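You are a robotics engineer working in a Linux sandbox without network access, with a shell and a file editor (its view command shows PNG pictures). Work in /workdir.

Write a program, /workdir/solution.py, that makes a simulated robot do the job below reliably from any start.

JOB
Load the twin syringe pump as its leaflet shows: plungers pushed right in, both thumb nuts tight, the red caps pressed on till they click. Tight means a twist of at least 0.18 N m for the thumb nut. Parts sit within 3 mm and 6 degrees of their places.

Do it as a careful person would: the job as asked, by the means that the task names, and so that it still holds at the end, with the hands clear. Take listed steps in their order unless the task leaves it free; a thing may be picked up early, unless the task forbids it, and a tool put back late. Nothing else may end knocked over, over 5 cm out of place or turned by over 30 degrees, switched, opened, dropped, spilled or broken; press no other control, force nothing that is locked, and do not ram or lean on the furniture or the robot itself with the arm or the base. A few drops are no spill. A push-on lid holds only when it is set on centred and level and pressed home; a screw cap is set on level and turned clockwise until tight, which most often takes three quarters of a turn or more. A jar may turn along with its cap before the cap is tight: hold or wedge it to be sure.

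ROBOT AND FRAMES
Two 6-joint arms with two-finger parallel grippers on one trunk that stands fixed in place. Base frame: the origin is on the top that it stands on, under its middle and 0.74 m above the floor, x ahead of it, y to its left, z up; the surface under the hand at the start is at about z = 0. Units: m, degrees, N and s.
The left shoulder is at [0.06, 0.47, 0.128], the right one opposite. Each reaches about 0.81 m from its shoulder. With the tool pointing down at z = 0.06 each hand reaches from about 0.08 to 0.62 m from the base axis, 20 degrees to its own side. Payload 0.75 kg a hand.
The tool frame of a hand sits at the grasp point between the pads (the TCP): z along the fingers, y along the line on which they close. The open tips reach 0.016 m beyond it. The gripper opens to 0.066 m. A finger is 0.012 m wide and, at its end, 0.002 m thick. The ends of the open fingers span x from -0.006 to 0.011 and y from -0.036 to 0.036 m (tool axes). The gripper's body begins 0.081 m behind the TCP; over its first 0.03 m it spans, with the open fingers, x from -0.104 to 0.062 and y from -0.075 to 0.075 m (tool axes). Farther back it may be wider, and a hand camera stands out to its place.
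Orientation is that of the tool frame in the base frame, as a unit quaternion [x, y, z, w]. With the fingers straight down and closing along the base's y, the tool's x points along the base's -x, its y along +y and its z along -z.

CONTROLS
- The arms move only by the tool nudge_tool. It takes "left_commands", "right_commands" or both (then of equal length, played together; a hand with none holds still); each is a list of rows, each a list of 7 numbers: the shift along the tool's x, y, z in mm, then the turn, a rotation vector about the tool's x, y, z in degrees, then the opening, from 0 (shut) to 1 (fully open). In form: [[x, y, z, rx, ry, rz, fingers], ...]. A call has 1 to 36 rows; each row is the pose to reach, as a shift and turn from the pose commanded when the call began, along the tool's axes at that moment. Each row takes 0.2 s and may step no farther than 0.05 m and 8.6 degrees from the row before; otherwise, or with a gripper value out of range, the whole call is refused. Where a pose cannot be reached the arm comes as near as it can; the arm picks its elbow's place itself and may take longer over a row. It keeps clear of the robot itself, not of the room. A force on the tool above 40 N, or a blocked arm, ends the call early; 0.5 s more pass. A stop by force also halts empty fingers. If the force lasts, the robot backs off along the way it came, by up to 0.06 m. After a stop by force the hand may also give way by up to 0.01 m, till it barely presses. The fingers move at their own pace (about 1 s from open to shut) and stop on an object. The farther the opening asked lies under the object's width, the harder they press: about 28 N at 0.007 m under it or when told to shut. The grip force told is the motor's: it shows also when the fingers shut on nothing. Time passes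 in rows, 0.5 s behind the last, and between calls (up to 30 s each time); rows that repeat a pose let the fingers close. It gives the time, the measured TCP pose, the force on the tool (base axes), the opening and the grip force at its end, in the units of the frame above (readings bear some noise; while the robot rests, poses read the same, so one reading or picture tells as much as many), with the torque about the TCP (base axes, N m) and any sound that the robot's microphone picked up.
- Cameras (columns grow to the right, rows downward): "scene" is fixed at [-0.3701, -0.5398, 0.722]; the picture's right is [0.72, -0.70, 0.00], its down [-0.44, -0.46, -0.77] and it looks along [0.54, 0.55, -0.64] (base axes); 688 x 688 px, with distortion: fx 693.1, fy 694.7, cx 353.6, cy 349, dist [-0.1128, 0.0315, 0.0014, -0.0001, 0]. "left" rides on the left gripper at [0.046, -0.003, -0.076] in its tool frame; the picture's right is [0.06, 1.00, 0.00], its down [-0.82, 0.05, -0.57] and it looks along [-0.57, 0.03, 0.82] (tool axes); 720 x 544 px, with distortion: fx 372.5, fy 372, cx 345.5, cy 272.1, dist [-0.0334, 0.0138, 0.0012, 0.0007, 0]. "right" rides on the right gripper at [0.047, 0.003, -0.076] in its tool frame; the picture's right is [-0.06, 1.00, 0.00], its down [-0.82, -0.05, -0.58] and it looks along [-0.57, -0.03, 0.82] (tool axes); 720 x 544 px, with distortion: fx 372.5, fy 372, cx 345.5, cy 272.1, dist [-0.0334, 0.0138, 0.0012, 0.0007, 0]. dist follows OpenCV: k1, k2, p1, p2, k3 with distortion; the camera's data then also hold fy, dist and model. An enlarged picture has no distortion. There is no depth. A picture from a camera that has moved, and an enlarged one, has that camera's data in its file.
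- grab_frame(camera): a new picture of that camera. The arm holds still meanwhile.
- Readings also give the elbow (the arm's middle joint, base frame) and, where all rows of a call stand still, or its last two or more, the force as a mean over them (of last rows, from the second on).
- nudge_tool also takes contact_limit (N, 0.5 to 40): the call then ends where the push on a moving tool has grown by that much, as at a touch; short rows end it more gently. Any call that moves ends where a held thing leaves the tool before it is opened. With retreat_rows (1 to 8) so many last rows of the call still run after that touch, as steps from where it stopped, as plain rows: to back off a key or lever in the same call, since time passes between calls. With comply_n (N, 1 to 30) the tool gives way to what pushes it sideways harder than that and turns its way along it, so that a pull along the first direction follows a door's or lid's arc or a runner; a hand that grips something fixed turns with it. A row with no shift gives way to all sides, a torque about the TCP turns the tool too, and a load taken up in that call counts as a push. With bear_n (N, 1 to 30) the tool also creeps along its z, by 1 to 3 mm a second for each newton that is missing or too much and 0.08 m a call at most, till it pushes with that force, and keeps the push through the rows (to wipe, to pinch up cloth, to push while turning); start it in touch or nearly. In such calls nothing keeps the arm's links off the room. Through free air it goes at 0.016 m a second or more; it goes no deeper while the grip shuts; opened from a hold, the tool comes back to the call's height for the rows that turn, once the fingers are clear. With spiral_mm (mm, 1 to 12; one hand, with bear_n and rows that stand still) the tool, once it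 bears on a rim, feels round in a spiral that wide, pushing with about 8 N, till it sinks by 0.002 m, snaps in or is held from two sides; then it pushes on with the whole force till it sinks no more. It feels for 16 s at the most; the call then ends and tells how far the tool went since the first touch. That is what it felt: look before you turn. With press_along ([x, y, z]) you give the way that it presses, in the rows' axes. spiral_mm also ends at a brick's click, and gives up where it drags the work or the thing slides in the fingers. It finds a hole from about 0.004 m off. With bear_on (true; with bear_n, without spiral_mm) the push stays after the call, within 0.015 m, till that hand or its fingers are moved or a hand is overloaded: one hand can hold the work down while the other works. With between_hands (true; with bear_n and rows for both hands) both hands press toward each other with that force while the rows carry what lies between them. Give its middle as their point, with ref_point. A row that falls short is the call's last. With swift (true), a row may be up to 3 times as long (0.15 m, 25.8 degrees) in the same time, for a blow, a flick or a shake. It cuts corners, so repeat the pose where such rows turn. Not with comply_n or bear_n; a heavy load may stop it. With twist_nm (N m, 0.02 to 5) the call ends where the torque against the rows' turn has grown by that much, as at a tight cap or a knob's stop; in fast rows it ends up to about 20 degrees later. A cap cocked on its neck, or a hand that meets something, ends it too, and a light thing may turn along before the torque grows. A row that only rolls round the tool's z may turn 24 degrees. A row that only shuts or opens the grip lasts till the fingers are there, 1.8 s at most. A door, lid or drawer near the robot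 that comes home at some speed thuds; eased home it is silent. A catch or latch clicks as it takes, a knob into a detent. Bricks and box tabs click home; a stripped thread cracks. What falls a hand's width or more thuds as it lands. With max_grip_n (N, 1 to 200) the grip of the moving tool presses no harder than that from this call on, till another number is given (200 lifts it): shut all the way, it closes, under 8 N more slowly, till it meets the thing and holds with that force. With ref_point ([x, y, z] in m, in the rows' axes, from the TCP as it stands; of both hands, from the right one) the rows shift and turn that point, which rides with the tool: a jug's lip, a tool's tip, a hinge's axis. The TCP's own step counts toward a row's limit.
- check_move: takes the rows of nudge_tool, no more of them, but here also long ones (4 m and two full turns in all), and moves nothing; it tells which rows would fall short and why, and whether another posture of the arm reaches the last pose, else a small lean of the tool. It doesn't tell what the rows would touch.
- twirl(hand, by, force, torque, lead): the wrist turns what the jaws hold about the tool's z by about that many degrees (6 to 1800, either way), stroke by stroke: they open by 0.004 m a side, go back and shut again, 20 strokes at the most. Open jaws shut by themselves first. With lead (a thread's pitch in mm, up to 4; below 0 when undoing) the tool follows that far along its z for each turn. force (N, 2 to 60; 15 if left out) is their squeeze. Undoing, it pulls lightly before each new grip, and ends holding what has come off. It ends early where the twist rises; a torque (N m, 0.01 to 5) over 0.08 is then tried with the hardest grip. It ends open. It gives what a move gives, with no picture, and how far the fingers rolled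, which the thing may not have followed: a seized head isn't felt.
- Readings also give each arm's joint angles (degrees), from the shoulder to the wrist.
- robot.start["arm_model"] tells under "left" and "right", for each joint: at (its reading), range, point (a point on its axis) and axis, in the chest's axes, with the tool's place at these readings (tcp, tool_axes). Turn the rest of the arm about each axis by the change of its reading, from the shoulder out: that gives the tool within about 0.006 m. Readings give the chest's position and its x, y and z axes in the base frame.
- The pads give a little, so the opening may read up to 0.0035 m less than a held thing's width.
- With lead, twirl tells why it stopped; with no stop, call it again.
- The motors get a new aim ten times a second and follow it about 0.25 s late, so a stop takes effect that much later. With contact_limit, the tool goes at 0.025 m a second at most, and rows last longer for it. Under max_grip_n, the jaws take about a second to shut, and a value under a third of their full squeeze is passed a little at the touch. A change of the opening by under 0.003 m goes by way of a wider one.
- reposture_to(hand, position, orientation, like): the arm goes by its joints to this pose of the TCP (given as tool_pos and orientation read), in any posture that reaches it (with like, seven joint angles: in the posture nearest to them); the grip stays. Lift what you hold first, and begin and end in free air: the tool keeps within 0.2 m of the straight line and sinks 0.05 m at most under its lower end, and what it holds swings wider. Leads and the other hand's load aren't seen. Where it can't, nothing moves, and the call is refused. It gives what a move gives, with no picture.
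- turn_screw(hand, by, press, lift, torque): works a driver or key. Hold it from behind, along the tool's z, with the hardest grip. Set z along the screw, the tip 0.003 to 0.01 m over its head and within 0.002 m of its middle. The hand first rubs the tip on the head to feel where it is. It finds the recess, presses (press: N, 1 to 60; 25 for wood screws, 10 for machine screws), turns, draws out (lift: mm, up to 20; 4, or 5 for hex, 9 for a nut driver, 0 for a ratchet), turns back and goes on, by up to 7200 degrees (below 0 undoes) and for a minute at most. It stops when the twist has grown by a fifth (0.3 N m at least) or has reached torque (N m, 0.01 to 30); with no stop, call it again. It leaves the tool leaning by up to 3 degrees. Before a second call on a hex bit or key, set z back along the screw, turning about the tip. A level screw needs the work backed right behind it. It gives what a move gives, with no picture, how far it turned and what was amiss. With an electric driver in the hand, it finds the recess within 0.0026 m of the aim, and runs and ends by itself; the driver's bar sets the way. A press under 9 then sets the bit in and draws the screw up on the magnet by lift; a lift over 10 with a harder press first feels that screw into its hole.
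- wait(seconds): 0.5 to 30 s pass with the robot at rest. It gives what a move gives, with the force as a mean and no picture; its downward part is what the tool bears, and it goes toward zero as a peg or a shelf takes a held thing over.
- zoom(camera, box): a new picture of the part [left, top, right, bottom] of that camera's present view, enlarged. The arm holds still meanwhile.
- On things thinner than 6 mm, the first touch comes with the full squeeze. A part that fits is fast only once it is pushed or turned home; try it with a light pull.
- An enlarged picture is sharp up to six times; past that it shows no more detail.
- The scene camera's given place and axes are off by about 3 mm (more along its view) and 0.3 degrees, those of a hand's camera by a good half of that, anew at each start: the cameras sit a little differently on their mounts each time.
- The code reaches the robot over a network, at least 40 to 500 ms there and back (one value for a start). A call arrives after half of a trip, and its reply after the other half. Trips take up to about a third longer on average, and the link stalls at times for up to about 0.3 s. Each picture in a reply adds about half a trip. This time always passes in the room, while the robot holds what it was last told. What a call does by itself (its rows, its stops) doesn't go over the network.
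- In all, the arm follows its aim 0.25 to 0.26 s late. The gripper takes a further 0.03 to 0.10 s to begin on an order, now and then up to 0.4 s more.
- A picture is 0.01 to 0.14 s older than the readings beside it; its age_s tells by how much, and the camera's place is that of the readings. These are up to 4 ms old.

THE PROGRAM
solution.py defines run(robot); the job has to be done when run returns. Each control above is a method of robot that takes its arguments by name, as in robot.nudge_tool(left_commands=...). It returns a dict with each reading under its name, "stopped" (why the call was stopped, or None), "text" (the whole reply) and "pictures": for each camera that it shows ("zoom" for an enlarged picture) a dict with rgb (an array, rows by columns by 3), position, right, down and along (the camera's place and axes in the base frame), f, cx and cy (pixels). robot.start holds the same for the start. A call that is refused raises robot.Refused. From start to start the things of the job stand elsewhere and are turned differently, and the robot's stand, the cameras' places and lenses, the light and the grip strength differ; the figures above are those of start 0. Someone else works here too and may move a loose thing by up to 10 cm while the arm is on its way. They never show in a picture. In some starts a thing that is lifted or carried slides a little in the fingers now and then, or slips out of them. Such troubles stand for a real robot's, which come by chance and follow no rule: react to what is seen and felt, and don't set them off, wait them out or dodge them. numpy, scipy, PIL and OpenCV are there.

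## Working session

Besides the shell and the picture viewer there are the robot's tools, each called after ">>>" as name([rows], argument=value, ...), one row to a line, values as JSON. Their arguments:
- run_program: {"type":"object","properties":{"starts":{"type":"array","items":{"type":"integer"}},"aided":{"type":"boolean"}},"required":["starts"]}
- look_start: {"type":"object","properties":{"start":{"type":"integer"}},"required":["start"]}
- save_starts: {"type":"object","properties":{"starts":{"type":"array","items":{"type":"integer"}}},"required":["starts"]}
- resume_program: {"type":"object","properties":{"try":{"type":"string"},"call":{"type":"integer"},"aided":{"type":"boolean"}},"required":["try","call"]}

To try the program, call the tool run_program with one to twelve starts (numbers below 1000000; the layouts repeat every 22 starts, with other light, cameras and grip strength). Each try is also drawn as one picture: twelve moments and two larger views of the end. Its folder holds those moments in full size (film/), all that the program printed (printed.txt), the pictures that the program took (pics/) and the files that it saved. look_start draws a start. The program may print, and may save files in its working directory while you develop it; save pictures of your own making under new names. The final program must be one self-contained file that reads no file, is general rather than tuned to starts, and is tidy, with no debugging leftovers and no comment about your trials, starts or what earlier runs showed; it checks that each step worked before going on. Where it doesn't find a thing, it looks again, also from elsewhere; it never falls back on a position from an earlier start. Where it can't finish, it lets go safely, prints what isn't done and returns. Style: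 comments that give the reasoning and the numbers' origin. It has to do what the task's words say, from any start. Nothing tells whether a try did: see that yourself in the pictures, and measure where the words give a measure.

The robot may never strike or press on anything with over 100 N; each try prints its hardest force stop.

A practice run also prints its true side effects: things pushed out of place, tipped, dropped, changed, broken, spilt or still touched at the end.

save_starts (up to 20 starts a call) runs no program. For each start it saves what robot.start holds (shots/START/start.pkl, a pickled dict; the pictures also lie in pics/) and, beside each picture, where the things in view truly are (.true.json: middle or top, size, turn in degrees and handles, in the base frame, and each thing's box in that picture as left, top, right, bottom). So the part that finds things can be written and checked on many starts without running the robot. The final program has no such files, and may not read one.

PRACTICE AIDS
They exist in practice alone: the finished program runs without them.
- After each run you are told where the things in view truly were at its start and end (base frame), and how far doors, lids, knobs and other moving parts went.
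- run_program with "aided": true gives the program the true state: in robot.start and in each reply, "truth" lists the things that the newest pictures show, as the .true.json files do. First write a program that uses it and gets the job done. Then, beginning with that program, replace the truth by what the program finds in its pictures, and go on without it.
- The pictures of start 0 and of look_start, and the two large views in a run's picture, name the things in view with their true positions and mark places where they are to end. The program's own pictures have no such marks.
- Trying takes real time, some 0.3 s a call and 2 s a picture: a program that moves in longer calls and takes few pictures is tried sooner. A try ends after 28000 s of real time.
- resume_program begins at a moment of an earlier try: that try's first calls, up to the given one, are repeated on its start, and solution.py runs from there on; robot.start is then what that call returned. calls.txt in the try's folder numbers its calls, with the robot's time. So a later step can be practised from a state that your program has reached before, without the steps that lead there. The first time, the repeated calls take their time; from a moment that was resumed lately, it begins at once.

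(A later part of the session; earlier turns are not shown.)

```bash
cd /workdir; cat src/40_arm.py src/45_world.py
```

```text
# ----------------------------------------------------------------------------------------------
# The arms.
# ----------------------------------------------------------------------------------------------

# Links in m, from the robot's arm model: the upper arm runs 0.3 up and 0.06 ahead to the elbow.
UPPER_ARM, CRANK, FOREARM, HAND = np.hypot(.06, .3), np.degrees(np.arctan2(.06, .3)), 0.3, 0.2
# The joints' ranges less a few degrees. Near 0 the wrist's pitch is singular, so it stays above 15.
LOWEST, HIGHEST = np.array([-170, -98, 30, -170, 15, -168]), np.array([170, 66, 168, 170, 120, 168])
FULL_OPENING = 0.066
# N m a degree with which each joint's motor pulls toward its aim.
STIFFNESS = np.array([0.75, 4.6, 4.0, 1.35, 0.65, 0.2])
# What the joints' true angles differ from their readings by: a part that stays for the whole start
# (degrees, then m of the shoulder's place), and a part that changes with the posture.
LASTING = np.r_[1.2, 1.2, 1.2, 2.5, 2.5, 2.5, 3 * MM, 3 * MM, 2 * MM]
PASSING = np.r_[.3, .3, .3, .7, .7, .7, 1.5 * MM, 1.5 * MM, 1.5 * MM]


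class Trouble(Exception):
    """A step did not go as meant; the text says what was seen or felt."""


class Arm:
    """One arm: its kinematics, its errors in the filter, and moves that allow for its friction.

    Joint angles are six, in degrees, each positive about its own axis.
    """

    found = True

    def __init__(self, robot, belief, name):
        self.robot, self.belief, self.name = robot, belief, name
        self.shoulder = np.array([0.06, 0.47 if name == 'left' else -0.47, 0.128])
        self.slot, self.errors = belief.enrol(self, 18), np.zeros(18)
        belief.reset(self.slot, np.diag(np.r_[LASTING, PASSING] ** 2))
        self.sounds = []
        self.note(robot.start)
        self.aim, self.looked_at = self.angles, self.angles
        self.play = np.zeros(6)
        self.fingers, self.load = min(self.opening / FULL_OPENING, 1), None
        self.eye = Body(belief, name)
        self.mount, self.pictures = inv(self.read) @ Picture(robot.start['pictures'][name]).given, 0
        self.eye.put(self.pose() @ self.mount, spread(1.8, 0.25), self)

    def forward(self, q):
        elbow = shift(self.shoulder) @ spin(Z, q[0]) @ spin(Y, q[1]) @ shift([.06, 0, .3])
        wrist = elbow @ spin(Y, q[2]) @ shift(FOREARM * Z)
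        return wrist @ spin(Z, q[3]) @ spin(Y, q[4]) @ spin(Z, q[5]) @ shift(HAND * Z)

    def inverse(self, poses):
        """Joint angles for one pose or many, elbow up; beyond reach the elbow is left straight."""
        wrist = poses[..., :3, 3] - HAND * poses[..., :3, 2] - self.shoulder
        out, up = np.hypot(wrist[..., 0], wrist[..., 1]), wrist[..., 2]
        bend = np.arccos(np.clip((out ** 2 + up ** 2 - UPPER_ARM ** 2 - FOREARM ** 2)
                                 / (2 * UPPER_ARM * FOREARM), -1, 1))
        yaw = np.arctan2(wrist[..., 1], wrist[..., 0])
        lean = np.arctan2(out, up) - np.arctan2(FOREARM * np.sin(bend), UPPER_ARM + FOREARM * np.cos(bend))
        forearm = Rotation.from_euler('ZY', np.stack([yaw, lean + bend], -1)).as_matrix()
        W = np.swapaxes(forearm, -1, -2) @ poses[..., :3, :3]
        q = [yaw, lean, bend, np.arctan2(W[..., 1, 2], W[..., 0, 2]), np.arccos(np.clip(W[..., 2, 2], -1, 1)),
             np.arctan2(W[..., 2, 1], -W[..., 2, 0])]
        return np.degrees(np.stack(q, -1)) + [0, -CRANK, CRANK, 0, 0, 0]

    def note(self, reply):
        self.reply = reply
        turn = Rotation.from_quat(reply[self.name + '_orientation']).as_matrix()
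        self.read = frame(turn, reply[self.name + '_tool_pos'])
        self.angles = self.inverse(self.read)
        self.opening = reply[self.name + '_opening']
        self.force = np.array(reply[self.name + '_force'])
        for line in reply['text'].splitlines():
            if line.startswith('heard:'):
                self.sounds += re.findall('snap|pop', line)

    def pose(self, angles=None):
        """Where the tool truly is at these readings, as far as is known."""
        error = self.errors[:9] + self.errors[9:]
        return shift(error[6:]) @ self.forward((self.angles if angles is None else angles) + error[:6])

    def angles_for(self, poses):
        """The readings at which the tool truly is at these poses."""
        error = self.errors[:9] + self.errors[9:]
        return self.inverse(shift(-error[6:]) @ poses) - error[:6]

    def reaches(self, poses):
        q = self.angles_for(poses)
        return np.all((q > LOWEST) & (q < HIGHEST), -1)

    def forearms(self, poses):
        """Points along the forearm for each of these tool poses."""
        yaw, lean = np.radians(self.angles_for(poses)[:, :2] + [0, CRANK]).T
        elbow = self.shoulder + UPPER_ARM * np.c_[np.sin(lean) * np.cos(yaw), np.sin(lean) * np.sin(yaw), np.cos(lean)]
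        return np.linspace(elbow, poses[:, :3, 3] - HAND * poses[:, :3, 2], 7, axis=1)

    def slope(self):
        own = np.kron(np.eye(2), self.pose()[:3, :3].T) @ np.c_[self.jacobian(np.zeros(3)), np.eye(6, 3)]
        slope = np.zeros((6, len(self.belief.covariance)))
        slope[:, self.slot] = np.tile(own, 2)
        return slope

    def correct(self, change):
        self.errors = self.errors + change

    def note_picture(self, picture):
        """Takes the readings from a picture's camera pose, and loosens the filter for the way since
        the last: the posture's share of the error is forgotten over about 60 degrees of travel."""
        # The camera's pose is given more finely than the tool's; where it sits is averaged over pictures.
        self.pictures += 1
        self.mount = between(self.mount, inv(self.read) @ picture.given, 1 / self.pictures)
        self.angles = self.inverse(picture.given @ inv(self.mount))
        kept = np.exp(-(np.linalg.norm(self.angles - self.looked_at) + 0.5) / 60)
        passing, covariance = slice(self.slot.start + 9, self.slot.stop), self.belief.covariance
        covariance[passing] *= kept
        covariance[:, passing] *= kept
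        covariance[passing, passing] += np.diag(PASSING ** 2) * (1 - kept ** 2)
        self.errors[9:] *= kept
        self.looked_at = self.angles

    def friction(self):
        """How far (degrees) each joint trails its aim, as measured on slow ramps up and down.

        The shoulder's grows with the weight that it bears, and so with the wrist's reach.
        """
        pose = self.pose()
        reach = np.hypot(*(pose[:3, 3] - HAND * pose[:3, 2] - self.shoulder)[:2])
        return np.array([0.33, max(1.5 * reach, 0.4), 0.45, 0.1, 0.1, 0.33])

    def send(self, aims):
        """Sends joint aims as rows. Gives why the robot stopped them, or None."""
        aims = list(aims)
        while aims:
            start = self.forward(self.aim)
            # A row's turn counts from the call's start, so a call has to end short of half a turn.
            turned = np.cumsum([apart(self.forward(a), self.forward(b))[1] for a, b in zip([self.aim] + aims, aims)])
            count = min((turned < 165).sum(), 36)
            batch, aims = aims[:count], aims[count:]
            steps = [step_between(start, self.forward(aim)) for aim in batch]
            rows = [[*map(float, np.r_[s[:3] / MM, np.degrees(s[3:]), self.fingers])] for s in steps]
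            try:
                self.note(self.robot.nudge_tool(**{self.name + '_commands': rows}))
            except self.robot.Refused as refusal:
                raise Trouble(f'the {self.name} arm refused a move: {refusal}') from None
            if self.reply['stopped']:
                self.aim, self.play = self.angles, np.zeros(6)
                return self.reply['stopped']
            self.aim = batch[-1]
        return None

    def follow(self, path):
        """Moves through these readings. A joint that turns back is first led across its friction."""
        band, play, passed, aim, aims = 0.85 * self.friction(), self.play, self.angles, self.aim, []
        for angles in path:
            step = np.where(np.abs(angles - passed) > 0.03, angles - passed, 0)
            led = np.where(step > 0, np.maximum(play, band), np.where(step < 0, np.minimum(play, -band), play))
            aim, play, passed = aim + step + led - play, led, passed + step
            aims.append(aim)
        stopped = self.send(aims + aims[-1:] * (len(aims) > 2))
        if not stopped:
            short = np.abs(path[-1] - path[0]).max() < 4
            self.play = np.clip(play + short * (passed - self.angles), -1.5 * band, 1.5 * band)
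        return stopped

    def travel(self, path):
        stopped = self.follow(path)
        if stopped:
            raise Trouble(f'the {self.name} arm was stopped on its way: {stopped}')

    def line(self, pose, pace=10 * MM):
        """Readings along the straight line from here to a pose, a row (0.2 s) apart."""
        here = self.pose()
        distance, turn = apart(here, pose)
        rows = int(max(distance / pace, turn / 3)) + 1
        return self.angles_for(np.array([between(here, pose, (k + 1) / rows) for k in range(rows)]))

    def jacobian(self, point):
        """How a point of the tool shifts, and the tool turns (base axes), for a degree of each joint."""
        here = self.pose() @ shift(point)
        steps = [step_between(here, self.pose(self.angles + 0.01 * j) @ shift(point)) for j in np.eye(6)]
        return np.kron(np.eye(2), here[:3, :3]) @ np.transpose(steps) / 0.01

    def miss(self, pose, point, free):
        """The shift (base axes) that a point of the tool lacks; along `free` it counts a fifth."""
        miss = apply(pose, point) - apply(self.pose(), point)
        return miss - 0.8 * free * (miss @ free)

    def trim(self, pose, point, free):
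        """A small correction. The big joints stick and then jump, so the wrist does what it can."""
        here = self.pose()
        lacking = np.r_[apply(pose, point) - apply(here, point), here[:3, :3] @ step_between(here, pose)[3:]]
        weights = np.eye(6) / np.radians(1)
        weights[:3, :3] = (np.eye(3) - 0.8 * np.outer(free, free)) / (0.3 * MM)
        slope = weights @ self.jacobian(point)
        reluctance = np.diag(1 / np.array([.15, .1, .15, 1, 1, 1]) ** 2)
        step = np.linalg.solve(slope.T @ slope + reluctance, slope.T @ weights @ lacking)
        before, change = self.angles, step + self.lead(step, 0.7) - self.play
        stopped = self.send(np.linspace(self.aim, self.aim + change, 6)[1:])
        if stopped:
            raise Trouble(f'the {self.name} arm was stopped: {stopped}')
        band = 1.3 * self.friction()
        self.play = np.clip(self.play + change - (self.angles - before), -band, band)

    def lead(self, step, share):
        """The lead over their friction that the joints need for this step; a slight one asks less."""
        band = share * self.friction()
        full = np.where(step > 0, np.maximum(self.play, band), np.minimum(self.play, -band))
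        return self.play + np.minimum(np.abs(step) / 0.08, 1) * (full - self.play)

    def settle(self, pose, within=1 * MM, point=np.zeros(3), free=np.zeros(3), tries=7):
        """Goes straight to a pose in free air, then corrects till a point of the tool is there.

        Each move scatters by about 1 mm, so the corrections go on till one happens to end well.
        """
        for _ in range(tries):
            distance, turn = apart(self.pose() @ shift(point), pose @ shift(point))
            if np.linalg.norm(self.miss(pose, point, free)) < within and turn < 0.6 + 0.4 * within / MM:
                break
            if distance > 3.5 * MM or turn > 1:
                self.travel(self.line(pose))
            else:
                self.trim(pose, point, free)

    def push(self, goal, way, force, point):
        """Moves along `way` to the pose `goal`, or till a point of the tool is held up with so many
        newtons, and then takes the load off. Gives the distance that was left.

        The reported force is mostly the big joints' friction, so the load is reckoned from how far
        the joints lag behind their aims. The soft wrist is led by what that load bends it.
        """
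        def at(short):
            return self.angles_for(shift(-way * short) @ goal)

        def distance():
            return (apply(goal, point) - apply(self.pose(), point)) @ way
        left = aimed = distance()
        slack, lead = self.aim - self.angles - self.play, self.lead(at(left - 3 * MM) - at(left), 0.85)
        borne, heard = 0, len(self.sounds)
        while left > 0.5 * MM and borne < force and aimed > -0.03 and 'snap' not in self.sounds[heard:]:
            give = np.degrees(self.jacobian(point).T) / STIFFNESS[:, None]
            bend = give[:, :3] @ way
            aimed -= min(3 * MM, left, (force + 1.5 - borne) * 0.4 * MM)
            aim = at(aimed) + slack + lead + 0.8 * max(borne, 0) * bend * [0, 0, 0, 1, 1, 1]
            if self.send(np.linspace(self.aim, aim, 5)[1:]):
                return distance()
            # Besides friction, a seat's side forces (2 N, 0.1 N m) blur what each joint tells.
            blur = np.diag(0.5 * self.friction() + 0.1) ** 2 + give * np.repeat([2, 0.1], 3) ** 2 @ give.T
            weights = np.linalg.solve(blur, bend)
            left, borne = distance(), weights @ (aim - self.angles - slack - lead) / (weights @ bend)
            say('   push left %.1f borne %.1f' % (left * 1e3, borne), (apply(self.pose(), point) - apply(goal, point) + way * left) * 1e3, step_between(goal, self.pose())[3:] * 57.3, 'F', self.force)
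        self.play = lead
        if borne > 2 and 'snap' not in self.sounds[heard:]:  # a pull of 1 N would undo a snap
            self.send(np.linspace(self.aim, self.angles + slack, 4)[1:])
            self.play = np.zeros(6)
        return left

    def roll(self, degrees):
        """Turns the last joint alone; gives the torque (N m) that it then bears, friction included."""
        stopped = self.send(np.linspace(self.aim, self.aim + np.eye(6)[5] * degrees, int(abs(degrees) / 20) + 2)[1:])
        if stopped:
            raise Trouble(f'the {self.name} wrist was stopped: {stopped}')
        self.play[5] = np.sign(degrees) * self.friction()[5]
        return -self.forward(self.angles)[:3, 2] @ self.reply[self.name + '_ft_torque']

    def holding(self):
        """Whether the fingers stand as wide as the load; their pads give by up to 3.5 mm."""
        return -0.006 < self.opening - self.load.shape.width < 0.004

    def grip(self, opening):
        self.fingers = float(np.clip(opening / FULL_OPENING, 0, 1))
        return self.send([self.aim] * 2)
# ----------------------------------------------------------------------------------------------
# The world: the things of the job, and looking at them.
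# ----------------------------------------------------------------------------------------------

class World:
    def __init__(self, robot):
        self.robot, self.belief = robot, Belief()
        self.left, self.right = self.arms = [Arm(robot, self.belief, name) for name in ('left', 'right')]
        self.scene = Body(self.belief, 'scene')
        self.scene.put(Picture(robot.start['pictures']['scene']).given, spread([3, 3, 5], 0.3))
        self.things = [Body(self.belief, shape.name, shape) for shape in
                       FIXTURES + (BARREL, BARREL, PLUNGER, PLUNGER, BAR, YOKE, CAP, CAP, NUT, NUT)]
        self.pump, self.board = self.landmarks = self.things[:2]

    def known(self, *shapes):
        return [thing for thing in self.things if thing.found and (not shapes or thing.shape in shapes)]

    def window(self, eye, points, closest):
        """The part of a camera's view that takes in these points, at most so much enlarged."""
        lens = self.robot.start['pictures'][eye.name]
        size = np.array(np.shape(lens['rgb'])[1::-1], float)
        if points is None:
            return [0, 0, *map(int, size)]
        seen = apply(inv(eye.pose()), points)
        flat = np.clip(seen[:, :2] / np.maximum(seen[:, 2:], 0.01), -1, 1)
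        flat *= 1 + lens['dist'][0] * (flat ** 2).sum(1, keepdims=True)
        pixels = np.clip(flat * lens['f'] + [lens['cx'], lens['cy']], 0, size)
        low, high = pixels.min(0), pixels.max(0)
        half = size / 2 * np.clip(((high - low + 60) / size).max(), 1 / closest, 1)
        centre = np.clip((low + high) / 2, half, size - half)
        return [int(v) for v in np.r_[centre - half, centre + half]]

    def picture(self, eye, points=None, closest=2.0):
        reply = self.robot.zoom(camera=eye.name, box=self.window(eye, points, closest))
        picture = Picture(reply['pictures']['zoom'])
        if eye.parent:
            eye.parent.note_picture(picture)
            picture.hide(finger_solids(eye.parent.opening), inv(eye.local), int(picture.f / 70))
        return picture

    def fit(self, picture, eye, things, others=()):
        """A fit of these things; the others only hide them and stand behind them."""
        view = inv(eye.pose())
        bodies = list(things) + [other for other in others if other not in things]
        poses = [view @ body.pose() for body in bodies]
        seen_from = eye.slope()
        slopes = np.array([body.slope() - adjoint(inv(pose)) @ seen_from for body, pose in zip(bodies, poses)])
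        gain = self.belief.gain(np.concatenate(slopes[:len(things)]))
        return Fit(picture, [(body.shape.solids, pose) for body, pose in zip(bodies, poses)], slopes @ gain), gain

    def adopt(self, fit, gain, eye, things):
        """Takes a fit into the filter. The second round mends what linearising left over."""
        self.belief.correct(gain @ fit.z)
        left = [step_between(inv(eye.pose()) @ thing.pose(), pose) for thing, (_, pose) in zip(things, fit.placed())]
        weights = np.tile([1, 1, 1, 0.05, 0.05, 0.05], len(things))
        moves = np.concatenate(fit.moves[:len(things)]) * weights[:, None]
        slack = np.eye(len(fit.z)) * (0.1 * MM) ** 2
        self.belief.correct(gain @ np.linalg.solve(moves.T @ moves + slack, moves.T @ (np.ravel(left) * weights)))
        self.belief.narrow(gain, fit.covariance)

    def match(self, picture, eye, things):
        """Fits these things together; gives those that show where they were expected."""
        view = inv(eye.pose())
        others = [thing for thing in self.known() if picture.takes_in(thing.shape, view @ thing.pose())]
        things = [thing for thing in others if thing in things]
        while things:
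            for thing in things:
                thing.loosen(lying(thing.pose(), 0.1, 0.05, 0.03) if thing.shape in FIXTURES else spread(0.2, 0.2))
            fit, gain = self.fit(picture, eye, things, others)
            fit.solve(list(range(len(things))))
            support = np.where(fit.count > 8, fit.support, 0)[:len(things)]
            if support.min() > 0.5:
                self.adopt(fit, gain, eye, things)
                break
            things.pop(support.argmin())
        return things

    def look(self, eye, things, points=None, closest=2.0):
        return self.match(self.picture(eye, points, closest), eye, [*things, *self.landmarks])

    def calibrate(self, arm):
        """Finds how a hand camera sits on its mount, from the outlines of the fingers' ends."""
        reply = self.robot.zoom(camera=arm.name, box=self.window(arm.eye, None, 1))
        ends = [solid for k, solid in enumerate(finger_solids(arm.opening)) if k % 3 == 0]
        slope = np.zeros((6, len(self.belief.covariance)))
        slope[:, arm.eye.slot] = -adjoint(arm.eye.local)
        gain = self.belief.gain(slope)
        picture = Picture(reply['pictures']['zoom'])
        rest = [solid for k, solid in enumerate(finger_solids(arm.opening)) if k % 3]
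        picture.hide(rest, inv(arm.eye.local), 12)
        fit = Fit(picture, [(ends, inv(arm.eye.local))], (slope @ gain)[None])
        if fit.solve([0], good=0.6) > 0.35:
            self.belief.correct(gain @ fit.z)
            self.belief.narrow(gain, fit.covariance)
        return fit
```

```bash
cd /workdir; cat src/50_plan.py src/55_find.py
```

```text
# ----------------------------------------------------------------------------------------------
# Planning: which hand takes a part how, and by which way it gets there without touching anything.
# ----------------------------------------------------------------------------------------------

def probes(solids, spacing):
    """Points along the edges of these solids."""
    points = []
    for solid in solids:
        for a, b in solid.corners[solid.edges]:
            points.append(np.linspace(a, b, int(np.linalg.norm(b - a) / spacing) + 2))
    return np.unique(np.concatenate(points).round(4), axis=0)


# The gripper's body as the robot's description spans it, its camera, and the wrist behind them.
GRIPPER = [box('black', -104, 62, -75, 75, -111, -81), box('black', 25, 68, -22, 22, -100, -63),
           turned('black', [(-200, 40), (-111, 40)], 'z', sides=6)]
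# The robot's own fixtures: the camera mast, leaning back from the origin, and an arm's foot.
MAST = [turned('black', [(0, 52), (30, 52)], 'z', sides=8),
        Solid('black', rectangle(-25, 25, -25, 25, 30), rectangle(-125, -75, -25, 25, 400))]
FOOT = [turned('black', [(0, 105), (20, 105)], 'z', sides=8), turned('black', [(20, 60), (160, 60)], 'z', sides=8)]

TABLE = np.array([[-0.12, -0.62], [0.62, 0.62]])  # the corners of what the hands can reach of it


@functools.cache
def hand_model(opening):
    """The solids of a hand, and points on them that lie closest together at the fingertips."""
    fingers = finger_solids(opening)
    return fingers + GRIPPER, np.r_[probes(fingers[0::3], 0.008), probes(fingers[1::3] + fingers[2::3], 0.025),
                                    probes(GRIPPER, 0.035)]


class Room:
    """What a hand has to keep clear of, as things stand now."""

    def __init__(self, world, without=None, hands=()):
        self.placed = [(MAST, np.eye(4))] + [(FOOT, shift(arm.shoulder * [1, 1, 0])) for arm in world.arms]
        self.placed += [(GRIPPER + finger_solids(arm.opening), arm.pose()) for arm in hands]
        self.placed += [(thing.shape.bulk, thing.pose()) for thing in world.known() if thing is not without]
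        self.corners = np.concatenate([apply(pose, s.corners) for solids, pose in self.placed for s in solids])

    def distance(self, points, beyond=0.03):
        """How far each point is from the table or a thing; far ones just get `beyond`."""
        flat = points.reshape(-1, 3)
        distance = np.minimum(flat[:, 2], beyond)
        for solids, pose in self.placed:
            local = apply(inv(pose), flat)
            corners = np.concatenate([solid.corners for solid in solids])
            near = np.flatnonzero(np.all((local > corners.min(0) - beyond) & (local < corners.max(0) + beyond), 1))
            for solid in solids if len(near) else ():
                distance[near] = np.minimum(distance[near], solid.distance(local[near]))
        return distance.reshape(points.shape[:-1])

    def floor(self):
        """A function that tells the height of what stands at points of the table."""
        cell = 2 * MM
        heights = np.zeros((np.ptp(TABLE, axis=0)[::-1] / cell).astype(int), np.float32)
        pieces = [apply(pose, solid.corners) for solids, pose in self.placed for solid in solids]
        for corners in sorted(pieces, key=lambda corners: corners[:, 2].max()):
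            outline = cv2.convexHull(((corners[:, :2] - TABLE[0]) / cell).astype(np.int32))
            cv2.fillConvexPoly(heights, outline, corners[:, 2].max())

        def height(points):
            u = np.clip((points[..., :2] - TABLE[0]) / cell, 0, np.array(heights.shape[::-1]) - 1).astype(int)
            return heights[u[..., 1], u[..., 0]]
        return height

    def clearance(self, arm, tools, opening, load=None):
        """The room to spare at each tool pose. The body needs 6 mm more than the fingertips."""
        solids, points = hand_model(round(opening, 3))
        margin = 6 * MM * np.clip(-points[:, 2] / 0.08, 0, 1)
        if load is not None:
            carried = apply(load.local, probes(load.shape.bulk, 0.012))
            points, margin = np.r_[points, carried], np.r_[margin, np.zeros(len(carried))]
        spare = (self.distance(apply(tools, points)) - margin).min(1)
        spare = np.minimum(spare, self.distance(arm.forearms(tools), 0.07).min(1) - 0.04)
        near = np.linalg.norm(self.corners - tools[:, None, :3, 3], axis=2).min(0) < 0.17
        if near.any():
            corners = apply(np.linalg.inv(tools), self.corners[near])
            for solid in solids:
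                spare = np.minimum(spare, solid.distance(corners).min(1) - 4 * MM * (solid in GRIPPER))
        return spare


def strain(arm, tools):
    """What speaks against each tool pose: a lean, a stretched or folded arm, a twisted wrist."""
    cost = np.full(tools.shape[:-2], np.inf)
    down = (tools[..., 2, 2] < -0.55) & (np.abs(tools[..., 2, 1]) < 0.55)
    if down.any():
        T = tools[down]
        q = arm.angles_for(T)
        terms = [np.degrees(np.arccos(np.minimum(-T[:, 2, 2], 1))) / 30, np.degrees(np.arcsin(T[:, 2, 1])) / 8,
                 np.maximum(65 - q[:, 2], 0) / 18, np.maximum(q[:, 2] - 150, 0) / 12,
                 np.maximum(45 - q[:, 4], 0) / 20, q[:, 5] / 130]
        cost[down] = np.where(np.all((q > LOWEST + 4) & (q < HIGHEST - 4), 1), np.square(terms).sum(0), np.inf)
    return cost


def stances(arm, room, tools, opening, approach):
    """The cost of each tool pose, counting the room on its approach. The first axis lists choices
    of which one is enough, so of very many poses only the least strained are checked."""
    cost = strain(arm, tools)
    cases = max(np.isfinite(cost).any(0).sum(), 1)
    np.put_along_axis(cost, np.argsort(cost, 0)[max(1000 // cases, 3):], np.inf, 0)
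    for offset in approach:
        open_ = np.isfinite(cost)
        if open_.any():
            moved = shift(offset) @ tools[open_]
            spare = room.clearance(arm, moved, opening)
            fine = (spare > -0.5 * MM) & arm.reaches(moved)
            cost[open_] += np.where(fine, np.maximum(1 - spare / (4 * MM), 0) ** 2, np.inf)
    return cost


def gape(shape):
    """The opening with which the fingers go round a part: 8 to 9 mm clear on either side."""
    return min(shape.width + 0.017, FULL_OPENING)


FROM_ABOVE = [0 * Z, 0.025 * Z, 0.055 * Z]
RELAY_COST = 3  # as bad as a lean of 50 degrees


def clear_spots(world, room, shape):
    """Poses in which the part lies flat and free, in both arms' reach and well ahead of the mast."""
    board, slab, rest = world.board.pose(), BOARD.solids[0], shape.rests[0]
    poses = [shift([x, y, 0]) @ spin(Z, yaw) for x in np.arange(0.1, 0.4, 0.015) for y in np.arange(-0.18, 0.19, 0.02)
             for yaw in range(0, 360, 30 if shape is not NUT else 360)
             if max(np.hypot(*(arm.shoulder[:2] - [x, y])) for arm in world.arms) < 0.62]
    outline = apply(rest, probes(shape.bulk, 0.015)) * [1, 1, 0]
    poses = np.array(poses)
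    poses[slab.distance(apply(inv(board) @ poses, outline + 0.005 * Z)).max(1) < -0.004, 2, 3] = slab.corners[:, 2].max()
    if shape in (BAR, YOKE):  # long enough to lie across a pair of rails, on the flats between their notches
        poses = np.r_[poses, [board @ shift(np.array(place) * MM) @ spin(Z, yaw)
                              for place in ((-55, 90, 24.1), (50, 90, 25.1)) for yaw in (90, -90)]]
    # Taken 9 mm up, the outline is 9 mm from what bears it: nothing else may come nearer.
    return poses[room.distance(apply(poses, outline + 0.009 * Z)).min(1) > 0.008] @ rest


def plan(world, thing, seat, approach):
    """The next move of a part toward its seat: (arm, twin, grip, None) to bring it there, or with
    a pose in place of None, to lay it down where a hand can take it as the seat needs."""
    shape, room = thing.shape, Room(world, thing)
    holds = shape.twins[:, None] @ shape.grips
    taking = np.array([stances(arm, room, thing.pose() @ holds, gape(shape), FROM_ABOVE) for arm in world.arms])
    give = np.array([stances(arm, room, seat @ holds, shape.width + 0.01, approach).min(0) for arm in world.arms])
    take = taking.min(1)
    a, g = np.unravel_index((take + give).argmin(), take.shape)
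    best, spot = take[a, g] + give[a, g], None
    say('plan', thing.name, 'take', take.min(1), 'give', give.min(1), 'direct', best, a, g)
    if take.min() + give.min() + RELAY_COST < best:
        spots = clear_spots(world, room, shape)
        # Each end keeps its eight best grips. Strain is quickly told, so it sets the order of the spots.
        ends = [[(cost[i, k], i, k) for i, k in zip(*np.unravel_index(np.argsort(cost, None)[:8], cost.shape))
                 if np.isfinite(cost[i, k])] for cost in (take, give)]
        least = sum(np.min([cost + strain(world.arms[i], spots @ holds[:, k, None]).min(0) for cost, i, k in end], 0)
                    for end in ends) + RELAY_COST
        for tried, n in enumerate(np.argsort(least)):
            if least[n] >= best - 0.03 * tried:  # the longer the search, the more a spot has to promise
                break
            first, second = [min((cost + stances(world.arms[i], room, spots[n] @ holds[:, k], gape(shape),
                                                 FROM_ABOVE[::2]).min(), i, k) for cost, i, k in end) for end in ends]
            if first[0] + second[0] + RELAY_COST < best:
                best, spot, (a, g) = first[0] + second[0] + RELAY_COST, spots[n], first[1:]
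                say('  relay', best, a, g, spot[:3, 3] * 1e3, heading(spot[:3, 0]), len(spots), least[n])
    if not np.isfinite(best):
        raise Trouble(f'no hand can take the {thing.name} as it lies')
    return world.arms[a], shape.twins[taking[a, :, g].argmin()], shape.grips[g], spot


def set_aside(world, arm):
    """The nearest free spot on which a hand can lay its part down, just as it holds it."""
    part, room = arm.load, Room(world, arm.load)
    spots = (clear_spots(world, room, part.shape)[:, None] @ part.shape.twins).reshape(-1, 4, 4)
    cost = stances(arm, room, spots @ inv(part.local), part.shape.width + 0.01, FROM_ABOVE)
    if not np.isfinite(cost.min()):
        raise Trouble(f'there is nowhere to lay the {part.name} down')
    return spots[(cost + np.linalg.norm(spots[:, :3, 3] - part.middle(), axis=1) / 0.2).argmin()]


def tool_pose(point, facing, lean=0):
    """Fingers down, the camera looking toward the heading `facing`, the fingers leaning that way."""
    return shift(point) @ spin(Z, facing) @ spin(Y, 180 - lean)


def lookout(world, point, distance):
    """The arm and tool pose from which a hand's camera best sees a point, well above its fingers."""
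    room, choices = Room(world), []
    for arm in (arm for arm in world.arms if arm.load is None):
        sighted = apply(arm.eye.local, distance * unit([0, -0.36, 1]))
        tools = np.array([tool_pose(point, facing, lean) @ shift(-sighted)
                          for facing in range(0, 360, 20) for lean in (-25, -10, 5, 20)])
        cost = strain(arm, tools) + np.where(room.clearance(arm, tools, FULL_OPENING) > 0.02, 0, np.inf)
        cost += np.abs(arm.angles_for(tools) - arm.angles).max(1) / 60
        choices.append((cost.min(), arm, tools[cost.argmin()]))
    cost, arm, tool = min(choices, key=lambda choice: choice[0])
    return (arm, tool) if np.isfinite(cost) else None


def raised(arm, angles, height):
    """A posture this much higher, drawn in toward the shoulder where the arm is too short."""
    pose = shift(height * Z) @ arm.pose(angles)
    wrist = pose[:3, 3] - HAND * pose[:3, 2] - arm.shoulder
    out = np.hypot(*wrist[:2])
    pose[:2, 3] -= wrist[:2] / out * max(out - np.sqrt(max(0.57 ** 2 - wrist[2] ** 2, 0.01)), 0)
    return arm.angles_for(pose) if height else angles


def sweep(arm, stops):
    """Readings a row apart through these postures: at most 28 mm and 6.5 degrees, eased at the ends."""
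    fine = np.concatenate([np.linspace(a, b, 24)[1:] for a, b in zip(stops, stops[1:])])
    fine = np.r_[stops[:1], fine]
    poses = [arm.forward(q) for q in fine]
    run = np.cumsum([0] + [max(d / 0.028, a / 6.5) + 1e-6 for d, a in map(apart, poses, poses[1:])])
    rows = int(run[-1]) + 4
    speed = np.minimum(np.minimum(np.arange(1, rows + 1), np.arange(rows, 0, -1)) / 3, 1)
    marks = np.cumsum(speed) / speed.sum() * run[-1]
    return np.transpose([np.interp(marks, run, joint) for joint in fine.T])


def route(world, arm, pose):
    """A free way to a tool pose: straight in the joints, over what lies between, or round the mast."""
    room = Room(world, arm.load, [other for other in world.arms if other is not arm])
    goal = arm.angles_for(pose)
    ends = room.clearance(arm, np.array([arm.pose(), pose]), arm.opening, arm.load)
    best, heights = None, (0, .04, .09, .15, .22)
    for first, second, detour in sorted(itertools.product(heights, heights, (0, .1)), key=sum):
        stops = [arm.angles, raised(arm, arm.angles, first), raised(arm, goal, second), goal]
        if detour:
            halfway = arm.pose((stops[1] + stops[2]) / 2)
            halfway[0, 3] = 0.2  # between the mast and the leaflet
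            stops.insert(2, arm.angles_for(halfway))
        path = sweep(arm, stops)
        tools = np.array([arm.pose(q) for q in path])
        # Under way the arm trails and sags by a centimetre or two; near the ends less will do.
        gone = np.linalg.norm(tools[:, None, :3, 3] - [arm.pose()[:3, 3], pose[:3, 3]], axis=2)
        wanted = np.minimum((ends - 3 * MM + 0.25 * gone).min(1), 0.02)
        lacking = (wanted - room.clearance(arm, tools, arm.opening, arm.load)).max()
        if best is None or lacking < best[0]:
            best = lacking, path
        if lacking < 0:
            break
    if best[0] > 0.012:
        raise Trouble(f'there is no free way for the {arm.name} arm')
    return best[1]
# ----------------------------------------------------------------------------------------------
# Finding: every way in which a thing could lie is scored by colour; edges then confirm the best.
# ----------------------------------------------------------------------------------------------

# The paints that colour alone tells apart, common ones first; the first three are grounds.
TELLING = ('mat', 'board', 'white', 'dark', 'blue', 'red', 'orange', 'green')
LABELS = np.array([TELLING.index(name) if name in TELLING else -1
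                   for name in ({'bright': 'white', 'seal': 'white', 'knurled': 'dark'}.get(paint, paint) for paint in PAINTS)])


def tint(rgb):
    """Brightness and two colour ratios, as logarithms; the 0.04 keeps the grain of dark parts down."""
    red, green, blue = np.moveaxis(np.log(np.asarray(rgb, np.float32) + 0.04), -1, 0)
    return np.stack([(red + green + blue) / 3, red - green, blue - green], -1)


def paint_labels(picture):
    """The likeliest telling paint of each pixel, the mat being the measure of the light."""
    seen, paints = tint(cv2.blur(picture.rgb, (3, 3)) / 255), tint([PAINTS[name] for name in TELLING])
    mat = (np.abs(seen - paints[0]) < [0.7, 0.11, 0.11]).all(2) & (picture.hidden == 0)
    if mat.mean() > 0.02:
        seen += paints[0] - np.median(seen[mat], 0)
    # Vivid paints vary more in their ratios than grey ones.
    vivid = 0.07 + 0.2 * np.hypot(*paints[:, 1:].T)
    misfits = [(((seen - paint) / np.float32([0.4, v, v])) ** 2).sum(2) + 3 * np.log(v) for paint, v in zip(paints, vivid)]
    labels = np.argmin(misfits, 0)
    # Greys go by brightness alone: against the mat the board is at +0.2, and dark things at -0.25 or less.
    greys = np.array([3, 1, 2])[np.digitize(seen[..., 0] - paints[0, 0], [-0.08, 0.4])]
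    return np.where(picture.hidden > 0, -1, np.where(np.isin(labels, [1, 2, 3]), greys, labels))


def swatch(shape, rest):
    """Sample points of a lying shape: within each telling paint, and on a ring just outside it."""
    rng = np.random.default_rng(0)
    cell = np.abs(apply(rest, shape.corners)[:, :2]).max() / 50
    above = Picture(dict(rgb=np.zeros((160, 160, 3)), f=5 / cell, cx=80, cy=80, position=5 * Z,
                         right=X, down=-Y, along=-Z))
    pixels = np.indices((160, 160))[::-1].reshape(2, -1).T
    depth, paint, _ = cast(above, [(shape.solids, inv(above.given) @ rest)], pixels)
    top = np.maximum(5 - depth, 0).reshape(160, 160)
    points = np.c_[(pixels - 80) * [cell, -cell], np.maximum(top.ravel() - 3 * MM, 0)]
    label = np.where(np.isfinite(depth), LABELS[paint], -1)
    inside = {k: rng.choice(points[label == k], 32) for k in np.unique(label[label >= 0])}
    margin = min(int(3 * MM / cell) + 3, 20)
    near, far = (cv2.dilate(top, cv2.getStructuringElement(cv2.MORPH_ELLIPSE, (2 * m + 1,) * 2)).ravel()
                 for m in (margin, margin + 2))
    return inside, rng.choice(np.c_[points[:, :2], far][(far > 0) & (near == 0)], 32)


def lay(places, points):
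    """Points of a lying shape at each of many places (x, y, z, yaw in rad)."""
    x, y, z, yaw = places.T[..., None].astype(np.float32)
    u, v, w = points.T.astype(np.float32)
    return np.stack([x + np.cos(yaw) * u - np.sin(yaw) * v, y + np.sin(yaw) * u + np.cos(yaw) * v, z + w], -1)


class Finder:
    """Looks for things in one picture."""

    def __init__(self, world, picture, eye):
        self.world, self.picture, self.eye = world, picture, eye
        self.labels = paint_labels(picture)

    def evidence(self, label):
        """Where the picture shows a paint that no known thing accounts for."""
        shown = self.labels == label
        for thing in self.world.known():
            same = [solid for solid in thing.shape.solids
                    if LABELS[PAINT_INDEX[solid.paint]] == label or thing.shape is LEAFLET]
            shown &= self.picture.silhouette(same, inv(self.eye.pose()) @ thing.pose()) == 0
        return shown

    def sampler(self, mask, blur):
        """A function that reads the mask, blurred by so many metres of the table, at points."""
        view, scale = inv(self.eye.pose()).astype(np.float32), self.picture.f / (1.2 * self.eye.pose()[2, 3])
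        width = int(3 * blur * scale) | 3
        image = np.pad(cv2.blur(mask.astype(np.float32), (width, width)), 1)

        def read(points):
            u = np.clip(self.picture.project(apply(view, points)) + 1.5, 0, self.picture.size + 1).astype(int)
            return image[u[..., 1], u[..., 0]]
        return read

    def guesses(self, shape, rest, floor):
        """The best few (score, pose) of a shape that rests in this way on whatever is under it."""
        rng = np.random.default_rng(0)
        inside, ring = swatch(shape, rest)
        size = np.ptp(apply(rest, shape.corners)[:, :2], axis=0)
        step = np.clip(size.min() / 4, 0.004, 0.016)
        turn = min(2 * step / size.max(), 0.5)
        masks = [self.evidence(k) for k in inside] + [np.isin(self.labels, [k for k in range(3) if k not in inside])]
        feet = np.concatenate(list(inside.values()))

        def score(places, blur, every=1):
            *paints, ground = [self.sampler(mask, blur) for mask in masks]
            places[:, 2] = 0 if shape in FIXTURES else floor(lay(places, feet[::2 * every])).max(1)
            shares = [read(lay(places, points[::every])).mean(1) for read, points in zip(paints, inside.values())]
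            # Seen aslant, the thing itself may hide a point of the ring or its foot, but not both.
            around = np.maximum(*[ground(lay(places, ring[::every] * [1, 1, up])) for up in (0, 1)]).mean(1)
            # One picture leaves the height open, and lying high on something is the less likely.
            return np.prod(shares, 0) ** (1 / len(shares)) * (0.3 + 0.7 * around) * np.maximum(1 - 4 * places[:, 2], 0)

        # A first sieve: the centre of the shape's rarest paint has to fall near pixels of that paint.
        centre = inside[max(inside)].mean(0)
        grid = np.mgrid[tuple(slice(*ends, step) for ends in TABLE.T)].reshape(2, -1).T
        grid = np.c_[grid, centre[2] + floor(grid) * (shape not in FIXTURES)]
        eye = self.eye.pose()[:3, 3]
        grid = grid[np.linalg.norm(grid - eye, axis=1) < 2 * eye[2]]  # farther off, the view is too flat
        promise = self.sampler(masks[-2], max(inside[max(inside)].std(0).max(), step))(grid)
        promise *= 0.1 + self.sampler(masks[-1], size.max() / 1.5)(grid)
        grid = grid[np.argsort(-promise)[:min((promise > 0.002).sum(), 1500)]]
        if not len(grid):
            return []
        yaws = np.arange(0, 2 * np.pi, turn)
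        places = np.c_[np.repeat(grid, len(yaws), 0), np.tile(yaws, len(grid))]
        places[:, :2] = lay(places, -centre[None])[:, 0, :2]
        places = places[np.argsort(-score(places, step / 2.5, 4))[:2000]]
        for share, count in ((0.4, 24), (0.2, 10), (0.1, 6), (0, 6)):
            scores, kept = score(places, max(share * step, 1.5 * MM)), []
            order = np.argsort(-scores)
            while len(order) and len(kept) < count:
                kept.append(order[0])
                away = places[order] - places[order[0]]
                order = order[np.hypot(*away[:, :2].T) + np.abs(np.sin(away[:, 3] / 2)) * size.max()
                              > max(3 * step, size.max() / 4)]
            if share:
                places = np.repeat(places[kept], 80, 0)
                places += share * rng.standard_normal(places.shape) * [step, step, 0, turn]
        return [(scores[k], shift(places[k, :3]) @ spin(Z, np.degrees(places[k, 3])) @ rest) for k in kept]

    def find(self, thing):
        """Gives a lost thing the pose that this picture bears out best, if any does."""
        shape, floor = thing.shape, Room(self.world).floor()
        # Things mostly lie the usual way up: another rest has to show clearly better.
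        guesses = sorted([(score - 0.1 * (k > 0), pose) for k, rest in enumerate(shape.rests)
                          for score, pose in self.guesses(shape, rest, floor)], key=lambda guess: -guess[0])
        # The pump and the board stand level, the leaflet as nearly as it is known; parts may lie on an edge.
        sink, rock = {PUMP: (.2, .05), BOARD: (.2, .05), LEAFLET: (1.5, .5)}.get(shape, (6, 5))
        doubt = spread([60, 60, sink], [rock, rock, 15])
        best = None
        for colour, pose in guesses[:6]:
            if colour < max(0.2, 0.6 * guesses[0][0]):
                break
            own = adjoint(frame(pose[:3, :3].T, shape.middle))
            thing.put(pose, own @ doubt @ own.T)
            fit, gain = self.world.fit(self.picture, self.eye, [thing], self.world.known())
            merit = fit.refine([0]) + 0.5 * colour
            say('   guess', thing.name, 'colour %.2f support %.2f/%d' % (colour, fit.support[0], fit.count[0]), thing.middle() * 1e3, '%.0f' % heading(pose[:3, 0]))
            if fit.support[0] > 0.55 and fit.count[0] > 8 and (best is None or merit > best[0]):
                best = merit, pose, own @ doubt @ own.T, fit, gain
        thing.lose()
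        if best:
            thing.put(*best[1:3])
            self.world.adopt(*best[3:], self.eye, [thing])
            if shape not in FIXTURES:
                self.ground(thing)
        return thing.found

    def ground(self, thing):
        """One picture tells the distance badly, but a part rests on what is under it."""
        pose, slope = thing.pose(), thing.slope()
        gap = Room(self.world, thing).distance(apply(pose, probes(thing.shape.bulk, 0.003))).min()
        self.world.belief.observe(pose[2, :3] @ (slope[:3] - skew(thing.shape.middle) @ slope[3:]), -gap, 1.5 * MM)
```

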